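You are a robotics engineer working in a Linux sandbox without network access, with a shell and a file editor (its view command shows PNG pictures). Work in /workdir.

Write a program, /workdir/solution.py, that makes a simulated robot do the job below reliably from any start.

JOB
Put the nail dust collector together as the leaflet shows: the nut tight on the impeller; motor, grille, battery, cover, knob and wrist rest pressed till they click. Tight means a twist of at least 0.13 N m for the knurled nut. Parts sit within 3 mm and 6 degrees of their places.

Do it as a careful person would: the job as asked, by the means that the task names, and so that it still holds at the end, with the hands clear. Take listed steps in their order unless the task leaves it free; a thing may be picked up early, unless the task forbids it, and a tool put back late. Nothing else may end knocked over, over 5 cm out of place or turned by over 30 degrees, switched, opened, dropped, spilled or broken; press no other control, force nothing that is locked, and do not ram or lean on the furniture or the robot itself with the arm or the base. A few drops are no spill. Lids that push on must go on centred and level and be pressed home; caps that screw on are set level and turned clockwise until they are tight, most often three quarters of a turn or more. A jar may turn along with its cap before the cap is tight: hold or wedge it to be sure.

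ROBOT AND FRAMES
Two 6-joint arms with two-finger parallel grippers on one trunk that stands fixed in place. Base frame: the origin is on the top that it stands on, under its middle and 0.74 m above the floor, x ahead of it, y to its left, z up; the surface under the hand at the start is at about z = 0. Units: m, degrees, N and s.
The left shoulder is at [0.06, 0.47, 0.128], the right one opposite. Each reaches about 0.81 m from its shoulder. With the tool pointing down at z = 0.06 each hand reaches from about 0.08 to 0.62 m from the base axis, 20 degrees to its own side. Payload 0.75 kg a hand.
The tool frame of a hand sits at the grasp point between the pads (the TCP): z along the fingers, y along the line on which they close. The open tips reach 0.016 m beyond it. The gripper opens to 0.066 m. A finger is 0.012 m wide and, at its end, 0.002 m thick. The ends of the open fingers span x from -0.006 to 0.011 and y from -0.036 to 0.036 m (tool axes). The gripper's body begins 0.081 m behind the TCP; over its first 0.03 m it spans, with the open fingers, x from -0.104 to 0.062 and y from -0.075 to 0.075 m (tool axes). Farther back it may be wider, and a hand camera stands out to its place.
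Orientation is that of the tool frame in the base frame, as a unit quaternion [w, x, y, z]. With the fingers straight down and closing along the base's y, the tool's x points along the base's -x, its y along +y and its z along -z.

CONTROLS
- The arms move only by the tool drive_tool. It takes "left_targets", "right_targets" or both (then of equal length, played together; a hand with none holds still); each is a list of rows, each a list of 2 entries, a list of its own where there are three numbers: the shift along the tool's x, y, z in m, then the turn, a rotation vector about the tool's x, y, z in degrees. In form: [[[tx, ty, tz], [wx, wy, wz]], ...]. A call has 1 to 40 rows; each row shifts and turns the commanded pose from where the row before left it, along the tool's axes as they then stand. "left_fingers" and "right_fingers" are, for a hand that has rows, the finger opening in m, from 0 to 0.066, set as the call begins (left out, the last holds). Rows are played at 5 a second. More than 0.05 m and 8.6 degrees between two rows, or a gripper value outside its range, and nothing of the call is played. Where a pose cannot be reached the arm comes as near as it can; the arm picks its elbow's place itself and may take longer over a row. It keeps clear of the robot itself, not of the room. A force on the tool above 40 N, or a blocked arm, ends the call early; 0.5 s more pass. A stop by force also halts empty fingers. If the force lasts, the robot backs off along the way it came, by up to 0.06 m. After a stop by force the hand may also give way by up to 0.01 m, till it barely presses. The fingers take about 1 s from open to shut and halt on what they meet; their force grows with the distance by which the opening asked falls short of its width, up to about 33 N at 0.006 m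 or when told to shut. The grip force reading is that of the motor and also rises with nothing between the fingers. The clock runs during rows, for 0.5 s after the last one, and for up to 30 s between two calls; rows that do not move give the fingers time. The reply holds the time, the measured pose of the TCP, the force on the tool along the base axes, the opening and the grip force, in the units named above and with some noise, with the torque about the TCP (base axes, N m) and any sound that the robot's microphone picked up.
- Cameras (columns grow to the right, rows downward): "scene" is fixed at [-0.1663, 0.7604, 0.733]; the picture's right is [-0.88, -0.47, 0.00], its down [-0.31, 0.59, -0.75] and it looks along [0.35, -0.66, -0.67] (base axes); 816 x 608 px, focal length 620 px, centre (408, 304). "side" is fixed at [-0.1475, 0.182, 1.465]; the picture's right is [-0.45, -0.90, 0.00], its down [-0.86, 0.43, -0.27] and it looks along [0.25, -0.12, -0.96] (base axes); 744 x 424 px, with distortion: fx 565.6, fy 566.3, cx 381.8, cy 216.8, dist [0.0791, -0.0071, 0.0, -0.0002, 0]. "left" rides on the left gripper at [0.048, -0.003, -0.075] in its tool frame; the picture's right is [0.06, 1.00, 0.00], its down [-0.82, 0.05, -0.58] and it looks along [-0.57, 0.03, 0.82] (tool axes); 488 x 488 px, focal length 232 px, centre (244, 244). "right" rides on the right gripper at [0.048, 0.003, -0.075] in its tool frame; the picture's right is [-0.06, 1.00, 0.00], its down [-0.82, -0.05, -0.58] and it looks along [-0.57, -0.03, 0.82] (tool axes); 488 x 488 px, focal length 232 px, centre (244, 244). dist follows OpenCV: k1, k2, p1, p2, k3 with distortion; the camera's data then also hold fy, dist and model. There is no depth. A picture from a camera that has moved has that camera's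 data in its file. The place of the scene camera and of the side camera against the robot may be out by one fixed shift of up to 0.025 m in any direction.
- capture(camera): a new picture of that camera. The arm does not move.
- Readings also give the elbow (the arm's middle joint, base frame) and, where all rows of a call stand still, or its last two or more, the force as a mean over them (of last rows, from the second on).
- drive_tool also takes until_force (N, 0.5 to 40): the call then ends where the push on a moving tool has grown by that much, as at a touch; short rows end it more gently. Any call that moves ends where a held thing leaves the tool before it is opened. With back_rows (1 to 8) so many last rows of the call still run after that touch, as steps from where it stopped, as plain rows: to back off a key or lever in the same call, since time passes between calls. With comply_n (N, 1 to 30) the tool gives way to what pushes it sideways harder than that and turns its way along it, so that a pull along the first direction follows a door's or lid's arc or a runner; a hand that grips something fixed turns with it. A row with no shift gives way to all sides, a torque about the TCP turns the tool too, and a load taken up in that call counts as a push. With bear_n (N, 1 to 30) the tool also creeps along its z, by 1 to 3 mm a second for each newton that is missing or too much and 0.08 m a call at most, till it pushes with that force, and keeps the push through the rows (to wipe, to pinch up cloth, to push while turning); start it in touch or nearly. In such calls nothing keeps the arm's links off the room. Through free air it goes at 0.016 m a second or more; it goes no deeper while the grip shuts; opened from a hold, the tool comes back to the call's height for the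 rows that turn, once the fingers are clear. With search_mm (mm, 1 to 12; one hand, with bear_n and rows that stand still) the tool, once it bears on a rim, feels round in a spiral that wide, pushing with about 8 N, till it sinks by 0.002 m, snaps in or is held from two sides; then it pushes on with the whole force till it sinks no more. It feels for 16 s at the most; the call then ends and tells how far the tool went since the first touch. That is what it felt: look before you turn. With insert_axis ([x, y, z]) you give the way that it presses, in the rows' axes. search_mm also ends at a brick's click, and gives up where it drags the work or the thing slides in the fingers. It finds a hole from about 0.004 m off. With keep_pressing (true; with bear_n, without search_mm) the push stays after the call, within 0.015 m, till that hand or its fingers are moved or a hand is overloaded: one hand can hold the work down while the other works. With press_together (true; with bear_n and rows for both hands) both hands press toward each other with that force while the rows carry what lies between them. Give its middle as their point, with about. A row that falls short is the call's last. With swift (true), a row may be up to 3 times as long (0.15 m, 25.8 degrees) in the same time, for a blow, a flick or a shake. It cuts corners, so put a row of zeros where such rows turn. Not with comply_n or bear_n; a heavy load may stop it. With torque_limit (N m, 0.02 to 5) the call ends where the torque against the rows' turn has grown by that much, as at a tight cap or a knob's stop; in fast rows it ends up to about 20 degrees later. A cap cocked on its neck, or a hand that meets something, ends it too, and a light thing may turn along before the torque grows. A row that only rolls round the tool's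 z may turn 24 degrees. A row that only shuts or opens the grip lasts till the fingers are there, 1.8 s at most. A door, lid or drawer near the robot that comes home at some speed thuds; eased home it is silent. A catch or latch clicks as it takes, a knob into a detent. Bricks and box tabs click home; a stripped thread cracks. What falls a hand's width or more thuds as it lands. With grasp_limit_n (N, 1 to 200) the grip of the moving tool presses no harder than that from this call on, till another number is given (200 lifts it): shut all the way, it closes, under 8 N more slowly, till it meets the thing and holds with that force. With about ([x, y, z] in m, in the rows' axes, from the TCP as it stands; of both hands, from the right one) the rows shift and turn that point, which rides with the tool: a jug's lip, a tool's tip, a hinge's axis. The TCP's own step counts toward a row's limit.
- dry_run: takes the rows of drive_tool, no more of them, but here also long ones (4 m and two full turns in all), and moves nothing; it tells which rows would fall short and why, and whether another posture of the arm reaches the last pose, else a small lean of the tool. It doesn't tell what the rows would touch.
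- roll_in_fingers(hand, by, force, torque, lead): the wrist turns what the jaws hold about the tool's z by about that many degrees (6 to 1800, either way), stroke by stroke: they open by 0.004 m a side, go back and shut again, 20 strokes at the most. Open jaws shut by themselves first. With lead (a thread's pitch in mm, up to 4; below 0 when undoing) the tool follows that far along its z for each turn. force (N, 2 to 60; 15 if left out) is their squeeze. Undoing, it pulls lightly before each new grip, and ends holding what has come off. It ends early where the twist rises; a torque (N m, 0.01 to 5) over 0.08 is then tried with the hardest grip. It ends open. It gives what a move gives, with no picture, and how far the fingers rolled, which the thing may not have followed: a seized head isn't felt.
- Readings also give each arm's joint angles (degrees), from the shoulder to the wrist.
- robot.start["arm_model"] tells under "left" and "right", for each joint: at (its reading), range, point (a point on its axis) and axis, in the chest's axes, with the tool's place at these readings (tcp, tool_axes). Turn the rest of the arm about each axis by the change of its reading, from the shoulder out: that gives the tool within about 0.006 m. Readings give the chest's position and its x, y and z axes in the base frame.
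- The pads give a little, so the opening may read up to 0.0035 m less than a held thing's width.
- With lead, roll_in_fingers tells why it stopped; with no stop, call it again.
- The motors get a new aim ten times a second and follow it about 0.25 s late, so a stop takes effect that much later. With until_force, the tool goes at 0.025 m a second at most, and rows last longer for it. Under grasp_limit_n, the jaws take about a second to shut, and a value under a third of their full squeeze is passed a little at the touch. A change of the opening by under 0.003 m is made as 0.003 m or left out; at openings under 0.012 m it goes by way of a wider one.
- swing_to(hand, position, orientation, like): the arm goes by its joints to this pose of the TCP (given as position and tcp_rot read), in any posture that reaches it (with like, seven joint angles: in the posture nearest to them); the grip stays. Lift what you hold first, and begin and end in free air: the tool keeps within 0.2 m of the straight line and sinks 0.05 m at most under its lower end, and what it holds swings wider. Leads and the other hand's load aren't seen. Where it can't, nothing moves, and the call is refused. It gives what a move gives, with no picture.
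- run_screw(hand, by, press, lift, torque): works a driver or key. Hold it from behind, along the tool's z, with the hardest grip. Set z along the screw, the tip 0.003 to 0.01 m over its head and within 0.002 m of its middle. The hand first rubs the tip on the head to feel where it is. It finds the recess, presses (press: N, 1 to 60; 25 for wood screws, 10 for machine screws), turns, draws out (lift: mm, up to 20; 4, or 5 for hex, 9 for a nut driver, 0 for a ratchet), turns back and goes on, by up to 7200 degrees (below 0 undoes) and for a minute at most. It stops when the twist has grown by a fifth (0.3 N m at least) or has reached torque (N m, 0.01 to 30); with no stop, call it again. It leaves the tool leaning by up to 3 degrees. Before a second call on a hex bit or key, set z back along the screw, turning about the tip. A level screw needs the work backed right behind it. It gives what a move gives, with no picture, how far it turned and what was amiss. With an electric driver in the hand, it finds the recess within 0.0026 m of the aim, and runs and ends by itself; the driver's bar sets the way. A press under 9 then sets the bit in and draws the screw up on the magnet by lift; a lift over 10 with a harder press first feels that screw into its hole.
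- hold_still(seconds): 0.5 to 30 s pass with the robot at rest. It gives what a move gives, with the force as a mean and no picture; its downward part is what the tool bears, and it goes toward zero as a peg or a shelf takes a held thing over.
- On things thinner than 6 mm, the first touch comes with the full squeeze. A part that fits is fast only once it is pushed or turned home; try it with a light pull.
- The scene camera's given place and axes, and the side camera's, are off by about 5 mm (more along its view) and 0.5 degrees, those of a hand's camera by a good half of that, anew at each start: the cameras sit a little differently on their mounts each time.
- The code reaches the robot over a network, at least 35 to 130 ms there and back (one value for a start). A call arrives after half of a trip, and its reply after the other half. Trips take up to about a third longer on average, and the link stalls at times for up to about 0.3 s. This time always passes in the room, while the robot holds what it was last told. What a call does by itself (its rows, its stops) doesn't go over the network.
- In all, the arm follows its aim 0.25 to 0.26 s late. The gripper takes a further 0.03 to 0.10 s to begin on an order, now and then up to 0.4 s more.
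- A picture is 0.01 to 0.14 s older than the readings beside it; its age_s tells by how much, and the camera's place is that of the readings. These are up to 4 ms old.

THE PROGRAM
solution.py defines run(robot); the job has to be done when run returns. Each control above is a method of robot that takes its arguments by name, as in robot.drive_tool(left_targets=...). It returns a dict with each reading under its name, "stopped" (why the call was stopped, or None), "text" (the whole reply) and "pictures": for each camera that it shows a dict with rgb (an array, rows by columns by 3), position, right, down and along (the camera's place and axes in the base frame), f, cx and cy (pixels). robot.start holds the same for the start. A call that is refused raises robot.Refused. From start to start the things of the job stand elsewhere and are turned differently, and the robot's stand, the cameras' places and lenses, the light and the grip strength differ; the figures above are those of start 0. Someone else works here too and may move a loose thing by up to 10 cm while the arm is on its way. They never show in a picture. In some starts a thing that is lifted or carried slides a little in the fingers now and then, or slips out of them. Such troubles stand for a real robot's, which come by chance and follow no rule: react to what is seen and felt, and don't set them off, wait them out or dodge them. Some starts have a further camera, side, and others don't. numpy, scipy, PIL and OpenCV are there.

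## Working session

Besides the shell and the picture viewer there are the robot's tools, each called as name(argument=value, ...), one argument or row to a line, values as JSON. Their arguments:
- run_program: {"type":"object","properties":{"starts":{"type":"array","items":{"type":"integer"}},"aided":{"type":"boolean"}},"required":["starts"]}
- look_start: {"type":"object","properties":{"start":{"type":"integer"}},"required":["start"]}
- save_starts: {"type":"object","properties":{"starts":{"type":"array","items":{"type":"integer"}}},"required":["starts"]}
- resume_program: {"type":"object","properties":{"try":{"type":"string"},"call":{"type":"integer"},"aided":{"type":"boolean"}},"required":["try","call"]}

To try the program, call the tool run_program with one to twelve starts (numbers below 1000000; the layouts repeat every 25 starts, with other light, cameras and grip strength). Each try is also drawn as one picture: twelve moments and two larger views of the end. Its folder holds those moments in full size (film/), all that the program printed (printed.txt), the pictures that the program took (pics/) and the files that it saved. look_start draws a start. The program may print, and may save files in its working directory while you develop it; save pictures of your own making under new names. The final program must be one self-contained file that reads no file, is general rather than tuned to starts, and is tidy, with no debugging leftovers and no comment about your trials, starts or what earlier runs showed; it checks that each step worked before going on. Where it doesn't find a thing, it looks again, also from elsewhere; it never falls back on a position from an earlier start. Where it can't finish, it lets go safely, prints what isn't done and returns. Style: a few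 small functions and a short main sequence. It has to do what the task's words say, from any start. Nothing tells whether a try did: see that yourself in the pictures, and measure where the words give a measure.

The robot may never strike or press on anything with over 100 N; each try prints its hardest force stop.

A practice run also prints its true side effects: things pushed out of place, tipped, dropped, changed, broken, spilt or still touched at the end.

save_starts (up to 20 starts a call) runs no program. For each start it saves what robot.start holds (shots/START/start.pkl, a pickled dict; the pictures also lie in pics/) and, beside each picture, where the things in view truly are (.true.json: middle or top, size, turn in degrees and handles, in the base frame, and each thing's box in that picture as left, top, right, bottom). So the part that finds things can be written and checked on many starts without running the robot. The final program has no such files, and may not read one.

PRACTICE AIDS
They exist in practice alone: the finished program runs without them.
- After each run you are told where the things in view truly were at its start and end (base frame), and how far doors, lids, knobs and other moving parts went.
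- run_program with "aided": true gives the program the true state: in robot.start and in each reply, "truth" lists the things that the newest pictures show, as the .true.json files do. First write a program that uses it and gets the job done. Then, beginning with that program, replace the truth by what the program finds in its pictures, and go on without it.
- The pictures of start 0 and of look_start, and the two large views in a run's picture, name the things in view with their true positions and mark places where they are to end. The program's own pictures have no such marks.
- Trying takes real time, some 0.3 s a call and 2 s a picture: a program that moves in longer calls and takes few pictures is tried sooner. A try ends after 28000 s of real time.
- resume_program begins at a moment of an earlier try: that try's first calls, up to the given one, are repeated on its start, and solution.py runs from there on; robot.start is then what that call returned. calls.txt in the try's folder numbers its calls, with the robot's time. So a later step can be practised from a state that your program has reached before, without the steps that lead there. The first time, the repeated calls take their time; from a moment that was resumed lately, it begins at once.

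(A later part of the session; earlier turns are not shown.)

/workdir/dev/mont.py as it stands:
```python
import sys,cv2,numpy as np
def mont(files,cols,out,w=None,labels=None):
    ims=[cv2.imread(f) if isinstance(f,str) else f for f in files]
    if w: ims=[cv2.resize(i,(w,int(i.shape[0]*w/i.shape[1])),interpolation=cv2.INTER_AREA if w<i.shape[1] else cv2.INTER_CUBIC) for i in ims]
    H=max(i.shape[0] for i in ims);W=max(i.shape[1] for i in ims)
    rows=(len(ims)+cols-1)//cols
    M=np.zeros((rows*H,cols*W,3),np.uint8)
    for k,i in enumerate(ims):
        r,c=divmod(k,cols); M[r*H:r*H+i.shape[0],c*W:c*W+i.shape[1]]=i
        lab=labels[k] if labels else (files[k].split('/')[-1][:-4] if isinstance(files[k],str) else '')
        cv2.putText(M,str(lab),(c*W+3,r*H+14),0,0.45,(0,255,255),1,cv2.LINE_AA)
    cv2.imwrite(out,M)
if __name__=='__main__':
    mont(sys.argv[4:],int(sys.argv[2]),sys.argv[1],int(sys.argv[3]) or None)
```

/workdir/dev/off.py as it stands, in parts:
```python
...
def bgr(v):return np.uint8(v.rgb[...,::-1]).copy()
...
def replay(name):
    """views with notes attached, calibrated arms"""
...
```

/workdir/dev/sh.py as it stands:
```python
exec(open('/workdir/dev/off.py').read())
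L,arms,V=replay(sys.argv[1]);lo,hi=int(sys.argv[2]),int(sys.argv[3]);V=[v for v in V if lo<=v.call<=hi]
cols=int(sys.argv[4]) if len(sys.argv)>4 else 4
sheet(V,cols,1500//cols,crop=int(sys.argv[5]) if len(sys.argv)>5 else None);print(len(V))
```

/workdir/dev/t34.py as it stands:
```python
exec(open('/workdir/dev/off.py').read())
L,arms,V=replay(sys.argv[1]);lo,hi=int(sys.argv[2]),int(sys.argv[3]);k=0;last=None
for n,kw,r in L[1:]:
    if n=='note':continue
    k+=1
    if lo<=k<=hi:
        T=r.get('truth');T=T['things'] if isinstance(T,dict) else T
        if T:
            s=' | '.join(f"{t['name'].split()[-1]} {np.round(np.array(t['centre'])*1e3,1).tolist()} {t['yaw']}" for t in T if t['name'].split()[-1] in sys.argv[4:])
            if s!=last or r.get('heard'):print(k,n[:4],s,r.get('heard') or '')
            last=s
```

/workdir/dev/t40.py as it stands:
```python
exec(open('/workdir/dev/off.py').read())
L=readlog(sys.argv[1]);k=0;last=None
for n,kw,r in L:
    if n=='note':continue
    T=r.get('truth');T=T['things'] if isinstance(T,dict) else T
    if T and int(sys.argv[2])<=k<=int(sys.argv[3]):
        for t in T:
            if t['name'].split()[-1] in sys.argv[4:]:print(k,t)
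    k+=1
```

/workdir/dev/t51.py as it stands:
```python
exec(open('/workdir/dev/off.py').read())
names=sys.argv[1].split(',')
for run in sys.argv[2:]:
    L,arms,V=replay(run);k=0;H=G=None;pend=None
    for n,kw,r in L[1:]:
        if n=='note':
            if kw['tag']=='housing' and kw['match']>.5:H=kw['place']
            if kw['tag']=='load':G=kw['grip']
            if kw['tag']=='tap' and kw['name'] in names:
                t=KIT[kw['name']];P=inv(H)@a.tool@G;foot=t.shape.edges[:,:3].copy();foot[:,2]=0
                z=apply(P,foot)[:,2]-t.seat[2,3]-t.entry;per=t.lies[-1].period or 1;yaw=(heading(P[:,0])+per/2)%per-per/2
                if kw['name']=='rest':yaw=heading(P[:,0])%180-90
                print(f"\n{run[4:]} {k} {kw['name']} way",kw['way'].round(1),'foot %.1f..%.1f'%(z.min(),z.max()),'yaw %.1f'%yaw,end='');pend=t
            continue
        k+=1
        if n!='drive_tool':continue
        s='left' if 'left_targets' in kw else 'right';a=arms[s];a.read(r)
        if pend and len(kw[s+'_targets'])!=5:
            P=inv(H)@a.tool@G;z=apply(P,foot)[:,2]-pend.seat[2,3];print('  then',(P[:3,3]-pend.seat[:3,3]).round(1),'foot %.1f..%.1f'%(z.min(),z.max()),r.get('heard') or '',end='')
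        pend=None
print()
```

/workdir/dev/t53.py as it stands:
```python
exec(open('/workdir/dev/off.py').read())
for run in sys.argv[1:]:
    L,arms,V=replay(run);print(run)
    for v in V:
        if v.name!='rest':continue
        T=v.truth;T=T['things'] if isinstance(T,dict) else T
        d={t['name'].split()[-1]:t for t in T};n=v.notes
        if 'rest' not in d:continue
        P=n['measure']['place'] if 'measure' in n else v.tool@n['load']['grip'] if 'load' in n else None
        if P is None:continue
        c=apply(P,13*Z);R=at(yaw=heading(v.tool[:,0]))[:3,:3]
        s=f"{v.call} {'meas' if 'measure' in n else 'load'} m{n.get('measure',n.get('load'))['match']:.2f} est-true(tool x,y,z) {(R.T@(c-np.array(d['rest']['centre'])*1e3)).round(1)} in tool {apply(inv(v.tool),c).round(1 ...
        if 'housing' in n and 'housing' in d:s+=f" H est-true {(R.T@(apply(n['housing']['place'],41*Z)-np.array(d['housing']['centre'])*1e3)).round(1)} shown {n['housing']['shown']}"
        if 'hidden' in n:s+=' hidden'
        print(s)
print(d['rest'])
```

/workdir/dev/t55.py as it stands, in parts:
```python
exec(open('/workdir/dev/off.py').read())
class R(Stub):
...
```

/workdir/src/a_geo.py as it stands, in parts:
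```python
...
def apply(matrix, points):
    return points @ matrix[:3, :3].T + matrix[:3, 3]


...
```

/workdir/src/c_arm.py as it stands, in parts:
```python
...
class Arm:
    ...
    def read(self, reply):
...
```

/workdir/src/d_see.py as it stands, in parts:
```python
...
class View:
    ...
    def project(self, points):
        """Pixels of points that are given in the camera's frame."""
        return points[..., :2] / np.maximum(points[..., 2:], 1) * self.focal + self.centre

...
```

```bash
cd /workdir && python dev/calls.py 023_start7 453 490 | cut -c1-190; python dev/t34.py 023_start7 453 490 rest housing | cut -c1-150; python dev/t53.py 023_start7 | cut -c1-200
```

```text
453 r 9 2.4s tips [ 235.8 -168.6  129. ] z [-3.4 -5.9] q5 3 F [-0.6, 0.3, -3.7] T -0.04 o 34.7 0.1  
454 r 12 3.1s tips [ 312.7 -333.    95.2] z [0.6 0.4] q5 15 F [4.4, 2.8, 0.3] T 0.06 o 66.0 0.1 right_fingers=0.066 grasp_limit_n=200  
    measure rest m0.00 [ 307.9 -336.4   -2.5] [0. 0. 0.] [ 0.3  0.  -0. ] 
456 r 9 3.1s tips [ 272.5 -430.8   96.4] z [-0.1  0.3] q5 1 F [4.0, 1.4, 0.5] T -0.06 o 66.0 0.1 right_fingers=0.066 grasp_limit_n=200  
    measure rest m0.62 [ 270.1 -431.4   -0.8] [-0.1  0.2 -0.8] [ 0.  -0.  -0.1] 
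458 r 11 3.0s tips [ 273.9 -429.    32.6] z [-0.2 -0.2] q5 2 F [-0.4, -0.2, 2.0] T 0.06 o 47.9 0.1 right_fingers=0.048 grasp_limit_n=200  
    measure rest m0.66 [ 270.3 -431.9    0.5] [ 0.1 -0.5  1.2] [ 0.  -0.1 -0. ] 
460 r 8 2.3s tips [ 272.4 -429.7   34.7] z [0.1 0.3] q5 1 F [-0.2, 1.6, 2.5] T -0.08 o 47.9 0.0  
461 r 8 2.2s tips [ 271.8 -431.    34.9] z [-0.1 -0.1] q5 2 F [0.0, -0.6, -0.8] T 0.03 o 47.9 0.0  
462 r 9 2.3s tips [ 273.6 -429.4    8.3] z [0.1 0.3] q5 1 F [0.5, 1.2, 1.6] T 0.01 o 47.9 0.1  
463 r 3 1.2s tips [ 271.9 -429.8    6. ] z [-0.3  0.3] q5 1 F [-0.3, 1.1, 1.7] T 0.05 o 47.9 0.0  
    measure rest m0.62 [ 270.3 -431.9    0.8] [-0.   0.   0.3] [ 0.  -0.1 -0. ] 
    pick {'name': 'rest', 'err': array([ 0.68, -1.42,  0.52, -0.01, -0.01, -0.01])}
465 r 6 2.1s tips [ 271.6 -430.3    5.9] z [-0.4  0.2] q5 2 F [-0.6, 0.6, 5.5] T -0.04 o 37.1 32.4 right_fingers=0.0 grasp_limit_n=200  
    load rest m0.61 [-0.  -0.1 -0.1] [-0.  -0.3  0.6]
467 r 12 3.1s tips [ 268.9 -433.1  107.6] z [-0.4 -0.3] q5 2 F [0.1, 0.8, -4.7] T -0.04 o 37.1 33.0  
    load rest m0.49 [-0.  0.  0.] [ 0.  -0.2  0. ]
469 r 18 4.5s tips [374.8 -99.2 111.4] z [ 0.  -0.8] q5 -36 F [-3.4, -4.0, -0.7] T -0.03 o 37.1 32.5  
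    load rest m0.54 [ 0.2 -0.   0.2] [-0.   1.3 -0.2]
    hidden {'shown': 11}
471 r 7 2.3s tips [374.4 -97.9  98.7] z [0.1 0.2] q5 -37 F [4.2, 4.6, 0.2] T -0.06 o 37.1 33.0  
    load rest m0.51 [ 0.   0.  -0.1] [ 0.  0. -0.]
    hidden {'shown': 10}
473 r 8 2.4s tips [373.4 -98.7  91.1] z [0.  1.1] q5 -37 F [0.3, 1.2, 1.1] T -0.08 o 37.1 33.4  
474 r 8 2.2s tips [373.5 -98.6  91.3] z [0.  1.1] q5 -37 F [-3.9, -4.5, -1.1] T -0.01 o 37.1 32.8  
475 r 8 2.1s tips [374.9 -97.9  92.4] z [0.3 1.1] q5 -37 F [-1.4, -0.8, 0.2] T -0.04 o 37.1 33.2  
476 r 8 2.2s tips [375.4 -97.8  92.4] z [0.4 1.1] q5 -37 F [0.1, 0.9, 0.2] T -0.02 o 37.1 32.9  
477 r 8 2.2s tips [374.5 -98.9  92.3] z [0.3 1. ] q5 -37 F [-2.2, -2.0, -1.4] T -0.02 o 37.1 33.1  
    load rest m0.53 [ 0.  0. -0.] [ 0.   0.1 -0. ]
    hidden {'shown': 13}
479 r 5 1.8s tips [374.5 -99.1  84.6] z [-0.4  0.2] q5 -37 F [-3.9, -4.8, 4.0] T 0.01 o 37.1 33.3  
    load rest m0.55 [-0.1  0.  -0.2] [ 0.  -0.9 -0. ]
    hidden {'shown': 12}
    tap {'name': 'rest', 'way': array([ 0.03, -0.23, -2.06]), 'spot': array([-0.03, -0.03,  0.  ])}
481 r 7 2.2s tips [376.6 -97.6  79.8] z [0.  0.6] q5 -37 F [-1.4, -1.0, 8.2] T -0.04 o 37.1 32.5  
482 r 11 2.7s tips [376.8 -97.6  79.7] z [0.3 0.7] q5 -37 F [-0.7, -0.9, 8.1] T -0.01 o 37.1 33.2  
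483 r 11 2.8s tips [376.7 -97.5  79.6] z [0.3 0.9] q5 -37 F [-1.4, -3.1, 6.8] T 0.01 o 37.1 33.0  
484 r 11 2.0s tips [376.6 -97.5  79.4] z [0.3 0.9] q5 -37 F [0.2, 1.2, 3.5] T -0.01 o 37.1 32.3  stopped in row 8 (right hand): the force on the tool passed its limit at 40 N (the readings a
485 r 3 1.4s tips [376.7 -97.4  79.4] z [0.3 0.9] q5 -37 F [0.7, 1.1, 0.1] T -0.01 o 49.0 0.1 right_fingers=0.049 grasp_limit_n=200  
486 r 9 2.4s tips [374.3 -97.5 129.7] z [0.3 0.5] q5 -37 F [0.8, 0.0, -2.7] T 0.0 o 49.0 0.1  
487 r 3 1.2s tips [376.3 -96.1 116.6] z [0.7 0.9] q5 -37 F [0.3, -0.1, 1.7] T 0.04 o 66.0 0.1 right_fingers=0.066 grasp_limit_n=200  
    housing  m0.98 [302.8 -98.8   0.4] [-0.9  2.3 -0.1] [0.1 0.1 0. ] 36
    after {'name': 'rest', 'way': array([2.86, 0.06, 1.76, 0.01, 0.01, 0.02]), 'match': np.float64(0.4198816564898694)}
489 r 6 2.7s tips [376.2 -97.1 115.5] z [0.7 0.5] q5 -37 F [-1.4, -0.7, 1.4] T 0.02 o 12.2 0.1 right_fingers=0.012 grasp_limit_n=200  
490 r 8 2.1s tips [370.4 -94.8 118. ] z [3.2 3.6] q5 -36 F [1.2, 0.7, 2.4] T -0.06 o 12.2 0.1  
453 driv rest [321.0, -422.0, 13.0] 13.0 | housing [310.0, -100.0, 41.0] -90.0 
465 driv rest [321.0, -421.0, 13.0] 12.0 | housing [310.0, -100.0, 41.0] -90.0 
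467 driv rest [318.0, -424.0, 115.0] 11.0 | housing [310.0, -100.0, 41.0] -90.0 
469 driv rest [383.0, -54.0, 119.0] 89.0 | housing [310.0, -100.0, 41.0] -90.0 
471 driv rest [382.0, -53.0, 106.0] 90.0 | housing [310.0, -100.0, 41.0] -90.0 
473 driv rest [381.0, -53.0, 100.0] 90.0 | housing [310.0, -100.0, 41.0] -90.0 
475 driv rest [382.0, -53.0, 101.0] 90.0 | housing [310.0, -100.0, 41.0] -90.0 
477 driv rest [382.0, -54.0, 101.0] 90.0 | housing [310.0, -100.0, 41.0] -90.0 
479 driv rest [382.0, -54.0, 94.0] 90.0 | housing [310.0, -100.0, 41.0] -90.0 
481 driv rest [384.0, -52.0, 93.0] 90.0 | housing [310.0, -100.0, 41.0] -90.0 
484 driv rest [383.0, -52.0, 93.0] 90.0 | housing [310.0, -100.0, 41.0] -90.0 
485 driv rest [384.0, -52.0, 93.0] 90.0 | housing [310.0, -100.0, 41.0] -90.0 
023_start7
455 meas m0.00 est-true(tool x,y,z) [-12.7 -85.6  -2.5] in tool [  6.6  -2.2 100.1] hx -163
457 meas m0.62 est-true(tool x,y,z) [51.6 -2.3 -0.8] in tool [ 2.3 -0.5 99.6] hx -167
459 meas m0.66 est-true(tool x,y,z) [51.7 -1.6  0.5] in tool [ 4.2 -2.  34.6] hx -167
464 meas m0.62 est-true(tool x,y,z) [51.7 -1.8  0.8] in tool [ 2.1 -1.5  7.7] hx -167
466 load m0.61 est-true(tool x,y,z) [52.4 -1.6  0.8] in tool [ 2.2 -0.   7.6] hx -167
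468 load m0.49 est-true(tool x,y,z) [52.1 -1.4  0.5] in tool [ 2.2 -0.   7.6] hx -168
470 load m0.54 est-true(tool x,y,z) [47.2 -8.   0.1] in tool [ 2.1 -0.   7.8] hx -90 hidden
472 load m0.51 est-true(tool x,y,z) [46.9 -8.5  0.4] in tool [ 2.1 -0.   7.7] hx -89 hidden
478 load m0.53 est-true(tool x,y,z) [46.9 -8.3 -0.9] in tool [ 2.1 -0.   7.7] hx -89 hidden
480 load m0.55 est-true(tool x,y,z) [47.1 -8.3 -1.4] in tool [2.1 0.  7.5] hx -89 hidden
{'name': 'wrist rest', 'centre': [0.431, -0.051, 0.019], 'size': [0.18, 0.038, 0.026], 'yaw': 88.0, 'tilt': 76, 'foot_top_z': [-0.003, 0.04]}
```

```bash
cd /workdir && python dev/sh.py 023_start7 455 470 3
```

```text
7
```

View /workdir/dev/m.png

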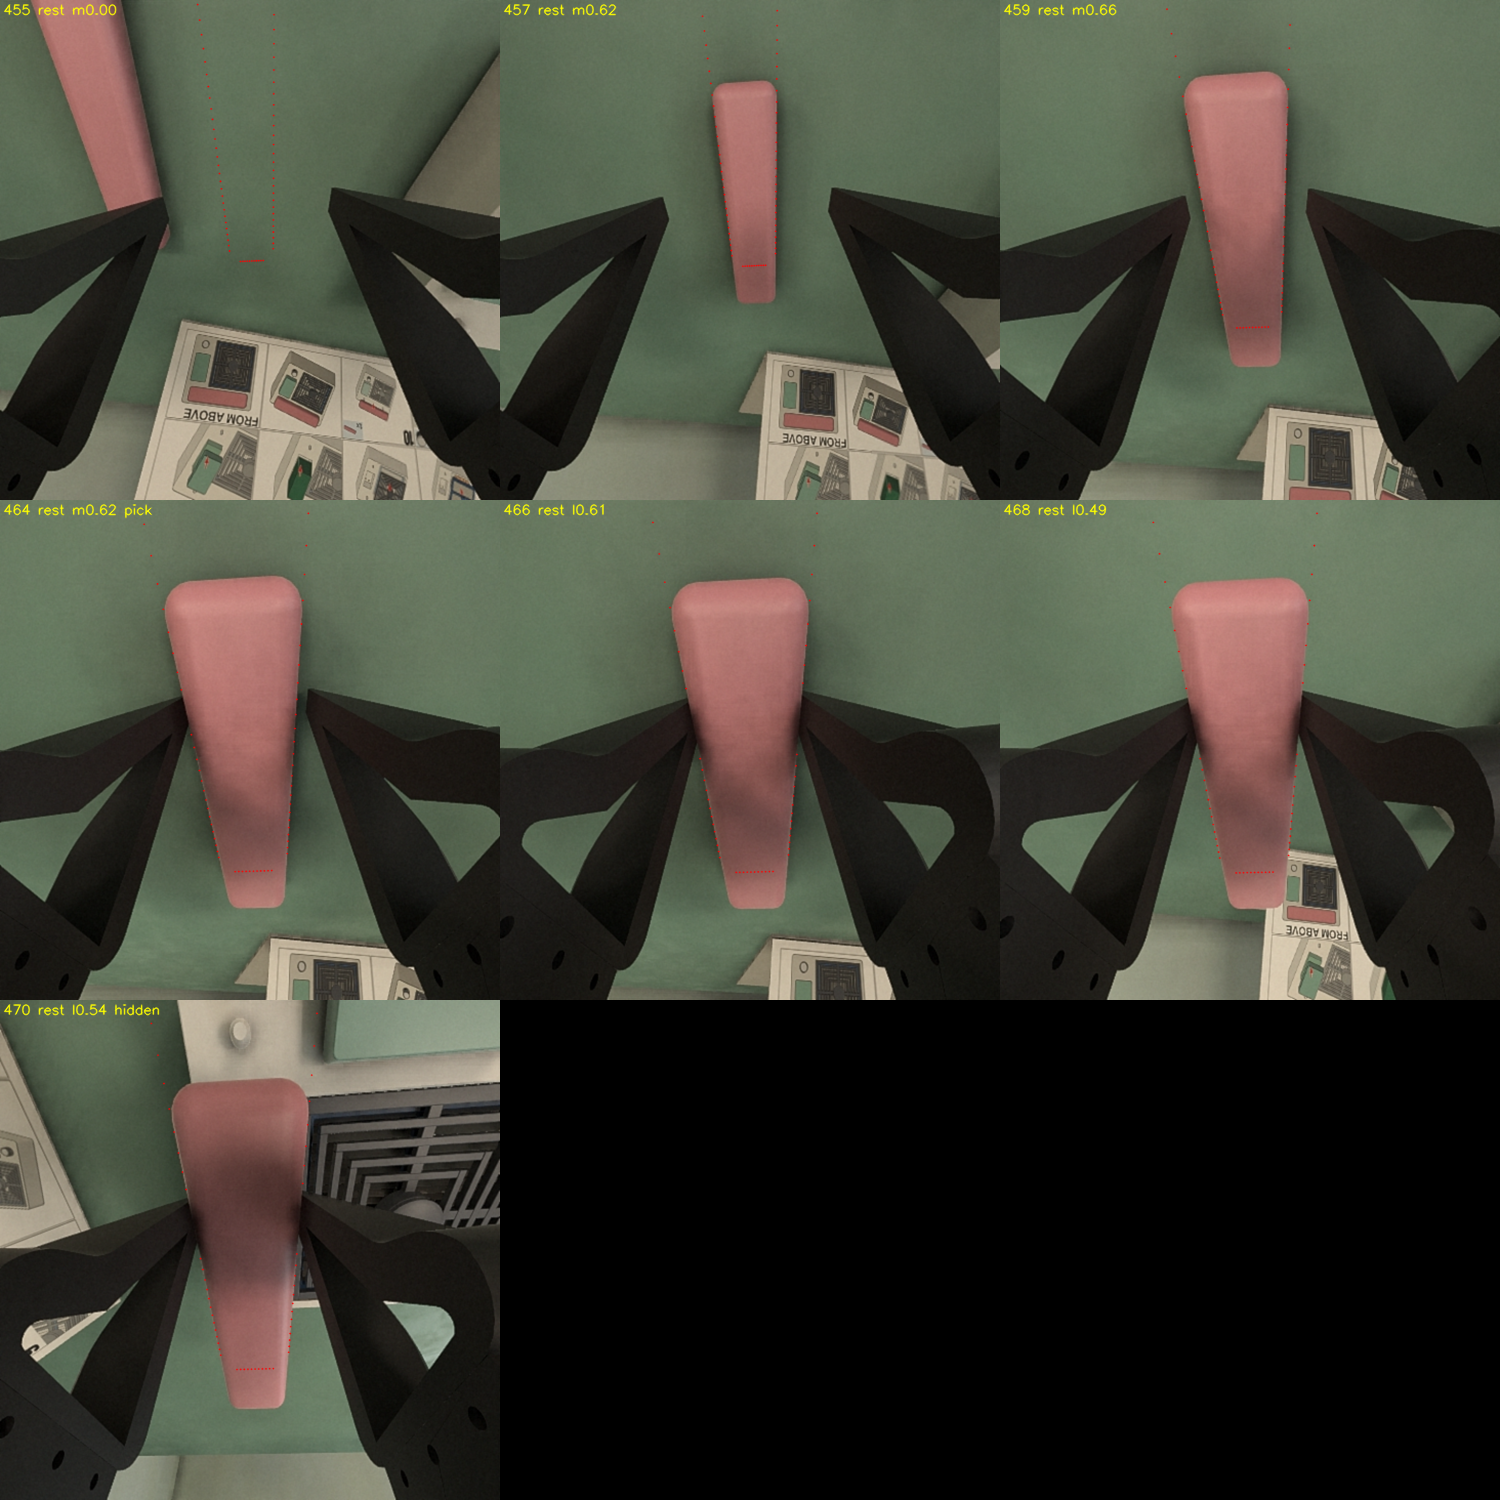

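```bash
cd /workdir && grep -h -E "search|poke" runs/02[0-3]_*/printed.txt | cut -c1-420; echo; python dev/t51.py motor,grille runs/../023_start{1,2,3,6,7,8,13,14} 2>/dev/null | head -1; python dev/t51.py motor,grille 023_start{1,2,3,6,7,8,13,14} 022_start{3,4,5,7,9,11}
```

```text
grille l 0.1  946; tap [-0.1 -1.5 -2.4]; p 12 12; p 19 21; p 26 27; p 33 33; p 12 4; p 19 10; p 26 20; p 33 29; poke [-1.6 5.3 8.2]; seen [-0.4 0.6 1.7] 0 0.61 snap; 
battery r 0.9  951; tap [-0.7 -0.2 -7.6]; p 18; p 27; p 35; seen [-0.3 0.2 3. ] 2 0.92; poke [-0.8 -5. 10.2];  snap; 
rest r 0.5  1172; tap [-0.3 -0.7 -0. ]; tap [0. -0.1 0.3]; tap [-0.2 1.4 -0.1]; tap [-0.6 1.  0.3]; p 18; p 27; search;  snap; 
rest r 1.2  985; tap [-0.1 0.1 0. ]; tap [0.1 0. 0.2]; tap [-0.4 -0.4 0.2]; tap [0.1 1.2 0.2]; p 18; p 27; search;  snap; 
grille l 1.7  815; tap [0.8 -3.3 -2.1]; p 18; p 27; p 35; seen [0.6 -3.2 1.8] 3 0.84; p 18; p 27; poke [-1.4 0.4 8.4];  snap; 
rest r 2.0  989; tap [1.4 1.5 -1.2]; tap [0.2 -0.1 -0.6]; tap [-0.7 0.3 -0.7]; tap [-0.5 -1.2 -0.9]; p 18; p 27; search;  snap; 
rest r 5.1  989; tap [0.2 -0.4 -2.5]; in [1.1 -0.4 8. ]; tap [-0.1 1.5 -0.8]; tap [0.  0.1 -0.9]; tap [-0.4 1. -0.9]; p 18; p 27; p 35; search; in [0.6 -0.2 1. ]; p 18; p 27;  snap; 
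grille l 0.1  854; tap [0. -2.4 -2.1]; in [0.1 -3.  2.4]; tap [0.3 2.3 -2.5]; in [0.5 2.1 2.5]; tap [-0.2 -2.3 -2.4]; in [-0.1 -2.8 2. ]; p 18; p 27; p 35; seen [0.3 -3.3 2.2] 3 0.78; p 18; p 27; p 35; poke [-1.1 7.8 12.2]; seen [0.3 -3.4 2.1] 3 0.79; p 18; p 27; p 35; poke [1.1 10.7 11.4]; seen [0.3 -3.4 2.1] 3 0.78; p 18; p 27; p 35; poke [-3.  9.4 11.5]; Not done: grille, battery, cover, knob, rest (it does not cl
rest r 0.1  1009; tap [0. -0.2 -2.1]; in [2.1 1.3 4.1]; p 18; p 27; p 35; seen [2.9 0.1 1.8] 1 0.42; p 18; p 27; p 35; poke [-2.6 -1.9 24.4]; seen [-1.1 0.  5.8] 2 0.37; p 18; p 27; p 35; poke [-3. -3.9 -5.1]; seen [-0.9 -0.  7.6] 0 0.68; p 18; p 27; p 35; poke [-4. -5.6 -5.3]; Not done: rest (it does not click).
motor r 4.6  187; tap [-0.4 -1.1 -3.3]; in [-0.4 -1.  1.6]; p 18; p 27; p 35; seen [-0.7 0.8 3.7] 3 0.73; p 18; p 27; p 35; poke [-2.  5.9 11.3]; seen [-0.9 0.5 1.8] 2 0.66; p 18; p 27; p 35; poke [0.1 2.8 12.7]; seen [-1.  0.6 1.9] 3 0.68; p 18; p 27; p 35; poke [1.3 3.8 12. ]; Not done: motor, impeller, nut, filter, grille, battery, cover, knob, rest (it does not click).


start1 88 motor way [-0.8 -0.5 -2.5] foot -3.2..-1.9 yaw 0.6  then [-1.1  0.1 -0.7] foot -1.2..-0.1 
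start1 387 grille way [-0.5  0.6  0.1] foot -0.3..0.5 yaw -0.2
start1 400 grille way [ 0.4 -2.2 -2.5] foot -6.0..1.0 yaw 0.1  then [-0.  -3.   2.5] foot -1.4..6.4 
start1 426 grille way [-0.1  0.2 -3.7] foot -4.2..-3.1 yaw 0.2  then [ 0.3 -0.2  1. ] foot 0.6..1.4 
start2 106 motor way [-0.7  0.3 -5.3] foot -5.5..-5.1 yaw -0.3  then [-0.8  0.7 -1.3] foot -1.5..-1.1 
start2 327 grille way [ 0.1  0.3 -2.8] foot -5.8..0.2 yaw -0.1  then [0.3 0.1 2. ] foot -1.1..5.0 
start3 95 motor way [-0.1  0.3 -1.8] foot -2.4..-1.3 yaw 0.9
start3 110 motor way [-1.   1.9 -4.3] foot -4.4..-4.3 yaw 0.4  then [-0.4  1.3  0.1] foot 0.0..0.3 
start3 338 grille way [-0.8  0.6 -3.9] foot -4.1..-3.6 yaw 0.0  then [-0.4  0.1  1. ] foot 0.6..1.4 
start6 107 motor way [-1.  -1.1  1. ] foot 0.7..1.4 yaw 0.7
start6 122 motor way [-0.6 -1.6  2.7] foot 2.2..3.1 yaw 0.4
start6 140 motor way [ 0.7  1.4 -6.5] foot -6.8..-6.1 yaw -0.0  then [ 0.8  1.9 -1.7] foot -2.0..-1.3 
start6 383 grille way [ 0.  -2.4 -2.1] foot -5.9..1.6 yaw -0.1  then [ 0.2 -3.   2.4] foot -1.4..6.1 
start6 393 grille way [ 0.3  2.3 -2.5] foot -5.6..0.6 yaw -0.3  then [0.4 2.1 2.5] foot -0.5..5.4 
start6 413 grille way [-0.2 -2.3 -2.4] foot -6.1..1.3 yaw 0.3  then [-0.  -2.8  2. ] foot -1.9..5.8 
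start7 97 motor way [-0.8 -0.7 -2.5] foot -3.0..-1.9 yaw -0.3  then [-0.3  0.9 -1.7] foot -2.1..-1.3 
start7 338 grille way [-0.3 -1.3 -2.5] foot -5.7..0.6 yaw 0.2  then [ 0.  -3.1  2.4] foot -1.2..5.9 
start7 359 grille way [-0.8 -0.8 -2.8] foot -5.7..0.2 yaw 0.2  then [-0.5 -0.9  0.2] foot -2.7..3.1 
start8 90 motor way [-0.4 -1.1 -3.3] foot -3.8..-2.9 yaw 0.8  then [-0.4 -1.   1.5] foot 1.1..2.0 
start13 101 motor way [-0.5  0.6 -7.5] foot -7.8..-7.3 yaw 0.2  then [-0.9  1.4 -0.9] foot -1.1..-0.6 
start13 344 grille way [ 0.4  0.2 -4.9] foot -5.0..-4.9 yaw -0.1  then [ 0.5 -0.  -0.2] foot -0.4..0.1 
start14 97 motor way [ 0.4 -0.  -4. ] foot -4.3..-3.7 yaw -0.2  then [0.7 0.3 0.1] foot -0.3..0.4 
start14 360 grille way [-0.6  0.5 -3.7] foot -4.4..-3.0 yaw -0.0  then [-0.4  0.1  0.8] foot 0.2..1.4 
start3 89 motor way [-0.2 -1.5 -5.2] foot -5.5..-4.9 yaw 1.1  then [ 0.3 -1.6 -2.2] foot -2.4..-2.0 
start3 333 grille way [-0.8  0.6 -3.9] foot -4.2..-3.6 yaw -0.0  then [-0.3  0.2  1. ] foot 0.5..1.4 
start4 92 motor way [-0.4 -1.  -1.6] foot -1.8..-1.4 yaw 0.1
start4 100 motor way [ 0.1 -0.6 -1.3] foot -1.6..-1.1 yaw 0.2
start4 107 motor way [-0.6  0.3 -1.7] foot -2.7..-0.6 yaw -0.8
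start4 117 motor way [-0.  -0.  -2.3] foot -2.5..-2.1 yaw -0.6  then [-0.3  0.7 -0.4] foot -0.6..-0.2 
start4 372 grille way [ 0.1  0.4 -4.9] foot -5.3..-4.5 yaw 0.1  then [ 0.2 -0.  -0.3] foot -0.7..0.1 
start5 88 motor way [ 0.6  0.1 -3.2] foot -3.4..-2.9 yaw 2.0  then [ 0.6  1.6 -0.4] foot -0.5..-0.2 
start5 420 grille way [-0.1  1.2 -3.8] foot -4.2..-3.4 yaw -0.2  then [0.  0.6 0.8] foot 0.4..1.2 
start7 89 motor way [-0.5 -0.4 -3.1] foot -3.6..-2.7 yaw 0.6  then [-0.4  0.4  1.5] foot 1.2..1.9 
start7 403 grille way [ 0.8 -3.3 -2.1] foot -4.9..0.7 yaw -0.1  then [ 1.  -3.4  2.8] foot 0.0..5.5 
start9 104 motor way [ 0.5 -0.3 -3.4] foot -3.8..-3.1 yaw 1.1  then [0.5 0.5 0.9] foot 0.6..1.3 
start9 355 grille way [-0.7  0.5 -3.7] foot -3.9..-3.6 yaw 0.1  then [-0.5  0.2  1. ] foot 0.8..1.3 
start11 102 motor way [ 1.5  0.9 -6.6] foot -6.6..-6.5 yaw -0.2  then [ 1.3  1.  -1.8] foot -1.8..-1.7 
start11 390 grille way [-0.1 -0.1 -0. ] foot -0.3..0.3 yaw -0.8
start11 401 grille way [ 0.   0.7 -4.9] foot -5.5..-4.2 yaw 0.2  then [0.  0.4 0. ] foot -0.6..0.7 
```

```bash
cd /workdir && python dev/calls.py 023_start8 66 104 | cut -c1-190; python dev/t40.py 023_start8 76 104 motor | cut -c1-170 | awk '{k=$1; $1=""; if ($0!=p) print k,$0; p=$0}'
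```

```text
66 r 10 2.6s tips [  76.9 -155.9   80. ] z [ 27.4 -15.6] q5 -40 F [0.8, 0.8, -4.0] T -0.01 o 43.0 0.1  
67 r 36 10.7s tips [ 116.5 -170.9  102.2] z [0.1 1.1] q5 21 F [1.6, 6.0, 0.9] T 0.11 o 66.0 0.2 right_fingers=0.066 grasp_limit_n=200  
    measure motor m0.60 [ 113.1 -171.9    1.2] [-1.9  3.1  1.2] [ 0.  -0.   0.6] 
69 r 10 2.8s tips [ 114.3 -168.6   51.7] z [ 0.1 -0.1] q5 22 F [-0.1, -0.4, 2.8] T -0.06 o 39.0 0.1 right_fingers=0.039 grasp_limit_n=200  
    measure motor m0.56 [ 113.  -172.     1.5] [-0.1 -0.   0.2] [ 0.   0.1 -0.4] 
71 r 8 2.3s tips [ 114.3 -170.9   51.3] z [ 0.1 -0.6] q5 22 F [-0.1, 1.1, 0.4] T 0.0 o 39.0 0.0  
72 r 11 2.8s tips [ 115.6 -169.8   10.9] z [ 0.  -0.3] q5 21 F [-0.3, 0.1, 1.7] T -0.04 o 39.0 0.0  
    measure motor m0.43 [ 113.  -172.1    1.2] [-0.  -0.2 -0.2] [-0.2 -0.  -0.8] 
    pick {'name': 'motor', 'err': array([-1.34, -0.11, -0.46,  0.01,  0.  , -0.  ])}
74 r 6 2.2s tips [ 115.6 -169.6   10.2] z [-0.1 -0.1] q5 21 F [0.2, 0.0, 7.2] T -0.05 o 28.6 32.6 right_fingers=0.0 grasp_limit_n=200  
    load motor m0.60 [-2.  -0.1  1.3] [ 0.4 -2.7 -1.1]
76 r 13 3.3s tips [ 114.4 -173.   112.8] z [-0.2 -0.4] q5 21 F [-1.0, 0.1, -4.2] T -0.05 o 28.6 32.6  
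    load motor m0.55 [-0.3 -0.1  0.5] [ 0.1 -0.7 -0. ]
78 r 15 4.0s tips [239.2  31.4 113.2] z [-0.3 -0.2] q5 -17 F [-4.4, -11.1, -3.2] T -0.06 o 28.6 33.1  
    load motor m0.60 [ 0.1 -0.  -0.2] [-0.4 -0.1 -0. ]
    housing  m0.83 [258.8  -2.    0. ] [0.6 0.5 0. ] [ 0.1 -0.1  0.1] 143
80 r 12 3.3s tips [235.5  31.   32.4] z [-0.1 -3.4] q5 -16 F [-2.2, -7.5, 0.1] T 0.05 o 28.6 33.2  
81 r 8 2.2s tips [239.1  33.9  34.7] z [ 0.4 -1.8] q5 -16 F [0.5, 1.8, 1.0] T -0.11 o 28.6 32.5  
82 r 8 2.2s tips [239.7  31.7  34.7] z [ 0.6 -2.4] q5 -16 F [2.8, 7.0, -0.1] T 0.0 o 28.6 33.0  
    load motor m0.54 [-0.1  0.2  0.4] [-0.2  0.2  0.3]
    housing  m0.69 [258.6  -2.6   0.7] [-0.2 -0.6  0.7] [-0.4  0.3 -0. ] 73
84 r 8 2.5s tips [239.   31.3  31.1] z [ 0.4 -2.9] q5 -17 F [0.2, 0.7, 2.2] T -0.07 o 28.6 32.6  
85 r 8 2.2s tips [238.2  27.5  25. ] z [-0.1 -4.1] q5 -16 F [-3.6, -8.0, -0.7] T -0.11 o 28.6 33.0  
86 r 8 2.2s tips [240.1  31.8  30.8] z [ 0.4 -2.8] q5 -16 F [-0.2, 0.5, 1.4] T -0.08 o 28.6 33.6  
87 r 8 2.2s tips [239.4  29.9  27.6] z [ 0.3 -3.3] q5 -16 F [-0.3, 2.7, 1.5] T -0.08 o 28.6 32.9  
    load motor m0.54 [0.1 0.1 0.2] [-0.7  0.2  0.3]
    housing  m0.66 [258.8  -2.5   1.2] [0.2 0.1 0.5] [-0.2 -0.2  0. ] 67
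89 r 5 1.9s tips [238.8  28.6  20.8] z [-0.1 -4. ] q5 -16 F [-1.9, -8.0, 2.4] T 0.03 o 28.6 33.2  
    load motor m0.56 [-0.2 -0.2  0.5] [-0.2  0.2 -0.7]
    housing  m0.64 [258.7  -2.6   1.3] [-0.1 -0.1  0.1] [-0.1 -0.1 -0.5] 65
    tap {'name': 'motor', 'way': array([-0.39, -1.12, -3.34]), 'spot': array([-0.03, -0.03,  0.  ])}
91 r 6 2.2s tips [238.8  28.7  20.7] z [-0.1 -4. ] q5 -16 F [1.3, 1.4, 4.9] T -0.05 o 28.6 33.1  
92 r 11 2.8s tips [238.7  30.1  18.7] z [-0.1 -3.8] q5 -16 F [1.3, 3.5, 5.4] T -0.01 o 28.6 33.5  
93 r 11 2.7s tips [238.6  29.6  15.2] z [-0.1 -4.1] q5 -16 F [0.2, 0.0, 0.5] T -0.01 o 28.6 33.0  
94 r 11 1.9s tips [238.6  29.6  15. ] z [-0.1 -3.9] q5 -16 F [-0.5, -4.4, -1.6] T 0.02 o 28.6 33.2  stopped in row 7 (right hand): the force on the tool passed its limit at 44 N (the reading
95 r 3 1.4s tips [238.5  29.2  15.3] z [-0.1 -4.1] q5 -16 F [-0.7, -3.2, 0.0] T 0.01 o 40.6 0.1 right_fingers=0.041 grasp_limit_n=200  
96 r 13 3.2s tips [236.4  28.3 132.3] z [-0.5 -3.9] q5 -17 F [-5.4, -11.6, -3.2] T -0.06 o 40.6 0.1  
97 r 28 8.3s tips [ 317.7 -473.8  271. ] z [-10.5   1.6] q5 1 F [6.3, 1.0, 3.6] T 0.03 o 40.6 0.1  
98 l 25 5.7s tips [241.5  22.1 114.5] z [1.1 0.4] q5 -8 F [-1.6, 7.8, -1.6] T 0.08 o 66.0 0.1 left_fingers=0.066 grasp_limit_n=200  
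    housing  m0.83 [258.1  -2.8   0.1] [-0.6 -0.2 -1.1] [0.7 0.2 0.4] 222
    after {'name': 'motor', 'way': array([-0.7 ,  0.79,  3.71, -0.04,  0.03, -0.01]), 'match': np.float64(0.726999122944603)}
100 l 6 2.8s tips [241.1  21.6 114.6] z [1.3 0.4] q5 -8 F [-1.8, 5.3, -0.6] T 0.04 o 12.4 0.0 left_fingers=0.012 grasp_limit_n=200  
101 l 11 2.8s tips [238.8  24.   55.6] z [ 0.1 -0.4] q5 -8 F [0.3, 0.2, 2.2] T -0.01 o 12.4 0.1  
102 l 6 1.8s tips [236.8  26.2  53.1] z [-0.6  0.4] q5 -8 F [-2.0, 4.6, 0.8] T 0.03 o 12.4 0.1  
103 l 6 1.8s tips [238.5  24.5  53.5] z [-0.1  0. ] q5 -8 F [-1.2, 4.1, -0.3] T 0.09 o 12.4 0.1  
104 l 6 1.7s tips [238.7  23.8  53.4] z [-0.3 -0.3] q5 -8 F [0.8, -3.9, 0.1] T 0.03 o 12.4 0.0  
76  {'name': 'fan motor', 'centre': [0.117, -0.174, 0.123], 'size': [0.032, 0.032, 0.04], 'yaw': 151.0, 'tilt': 0, 'foot_top_z': [0.102, 0.143]}
78  {'name': 'fan motor', 'centre': [0.24, 0.031, 0.123], 'size': [0.032, 0.032, 0.04], 'yaw': -180.0, 'tilt': 0, 'foot_top_z': [0.103, 0.143]}
80  {'name': 'fan motor', 'centre': [0.237, 0.031, 0.042], 'size': [0.032, 0.032, 0.04], 'yaw': -180.0, 'tilt': 3, 'foot_top_z': [0.021, 0.063]}
81  {'name': 'fan motor', 'centre': [0.24, 0.034, 0.045], 'size': [0.032, 0.032, 0.04], 'yaw': 180.0, 'tilt': 2, 'foot_top_z': [0.024, 0.065]}
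82  {'name': 'fan motor', 'centre': [0.241, 0.032, 0.045], 'size': [0.032, 0.032, 0.04], 'yaw': -180.0, 'tilt': 2, 'foot_top_z': [0.024, 0.066]}
84  {'name': 'fan motor', 'centre': [0.24, 0.032, 0.041], 'size': [0.032, 0.032, 0.04], 'yaw': -179.0, 'tilt': 3, 'foot_top_z': [0.02, 0.062]}
85  {'name': 'fan motor', 'centre': [0.239, 0.028, 0.035], 'size': [0.032, 0.032, 0.04], 'yaw': -180.0, 'tilt': 4, 'foot_top_z': [0.014, 0.056]}
86  {'name': 'fan motor', 'centre': [0.241, 0.032, 0.041], 'size': [0.032, 0.032, 0.04], 'yaw': -180.0, 'tilt': 3, 'foot_top_z': [0.02, 0.062]}
87  {'name': 'fan motor', 'centre': [0.24, 0.031, 0.038], 'size': [0.032, 0.032, 0.04], 'yaw': -180.0, 'tilt': 3, 'foot_top_z': [0.017, 0.059]}
88  {'name': 'fan motor', 'centre': [0.24, 0.03, 0.038], 'size': [0.032, 0.032, 0.04], 'yaw': -180.0, 'tilt': 3, 'foot_top_z': [0.017, 0.059]}
89  {'name': 'fan motor', 'centre': [0.24, 0.029, 0.031], 'size': [0.032, 0.032, 0.04], 'yaw': -180.0, 'tilt': 4, 'foot_top_z': [0.01, 0.052]}
92  {'name': 'fan motor', 'centre': [0.24, 0.032, 0.029], 'size': [0.032, 0.032, 0.04], 'yaw': -180.0, 'tilt': 12, 'foot_top_z': [0.006, 0.052]}
93  {'name': 'fan motor', 'centre': [0.24, 0.031, 0.029], 'size': [0.032, 0.032, 0.04], 'yaw': -180.0, 'tilt': 12, 'foot_top_z': [0.006, 0.052]}
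```

```bash
cd /workdir && python dev/sh.py 023_start8 68 90 3 90
```

```text
9
```

View /workdir/dev/m.png

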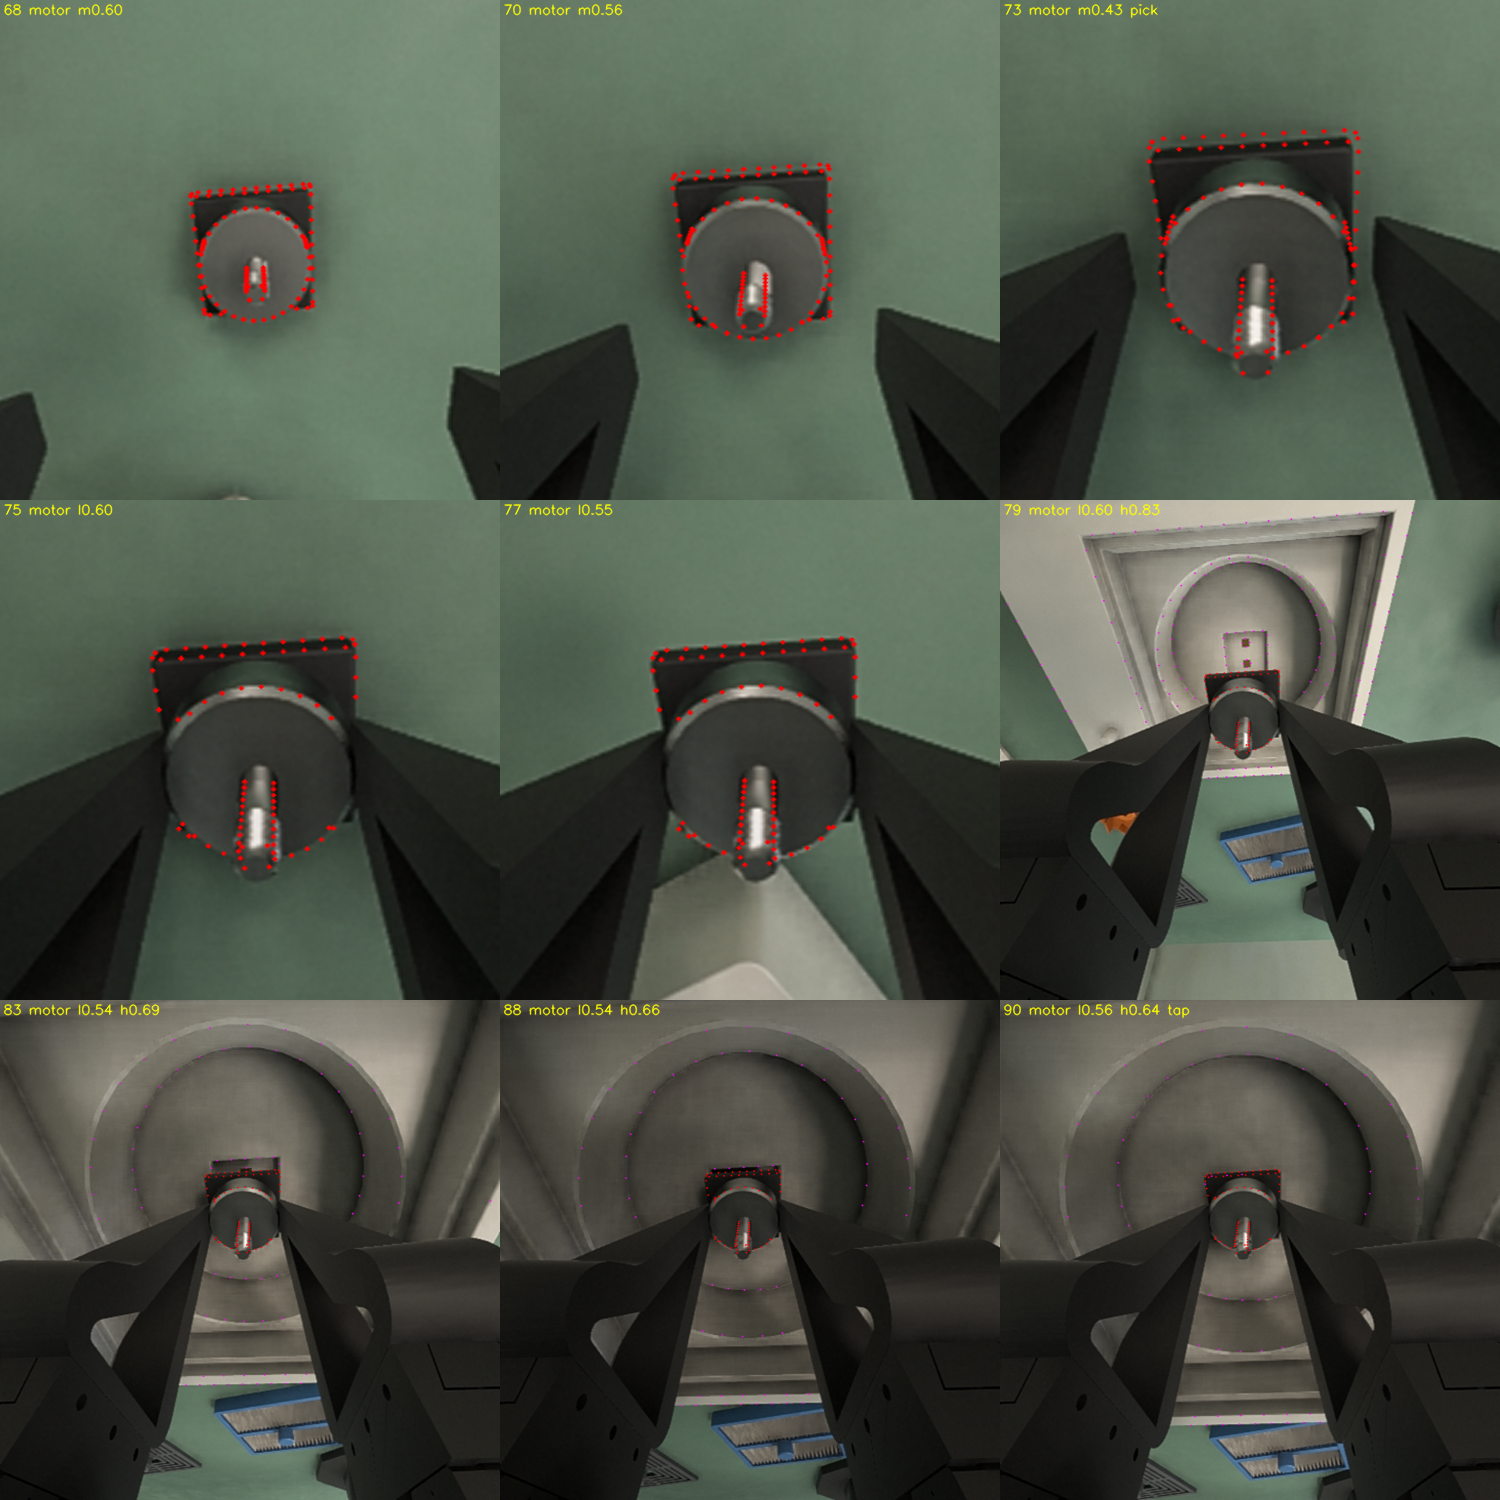

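```bash
cd /workdir && cat > dev/t60.py <<'E'
exec(open('/workdir/dev/off.py').read())
ims=[];labs=[]
for run in sys.argv[1:]:
    L,arms,V=replay(run)
    vs=[v for v in V if v.name=='motor' and 'pick' in v.notes]
    for v in vs[:2]:
        P=v.notes['measure']['place'];u=v.project(apply(inv(v.camera)@P,np.array([[0,0,16.]])))[0].astype(int);h=62
        im=bgr(v)[u[1]-h:u[1]+h,u[0]-h:u[0]+h];im=np.uint8(255*(im/255.)**0.6)
        ims.append(cv2.resize(im,None,fx=4,fy=4,interpolation=cv2.INTER_CUBIC));labs.append(f'{run} {v.call}')
mont(ims,3,'/workdir/dev/m.png',500,labs)
E
python dev/t60.py 023_start8 023_start1 023_start13 023_start2
```

```text
(no output)
```

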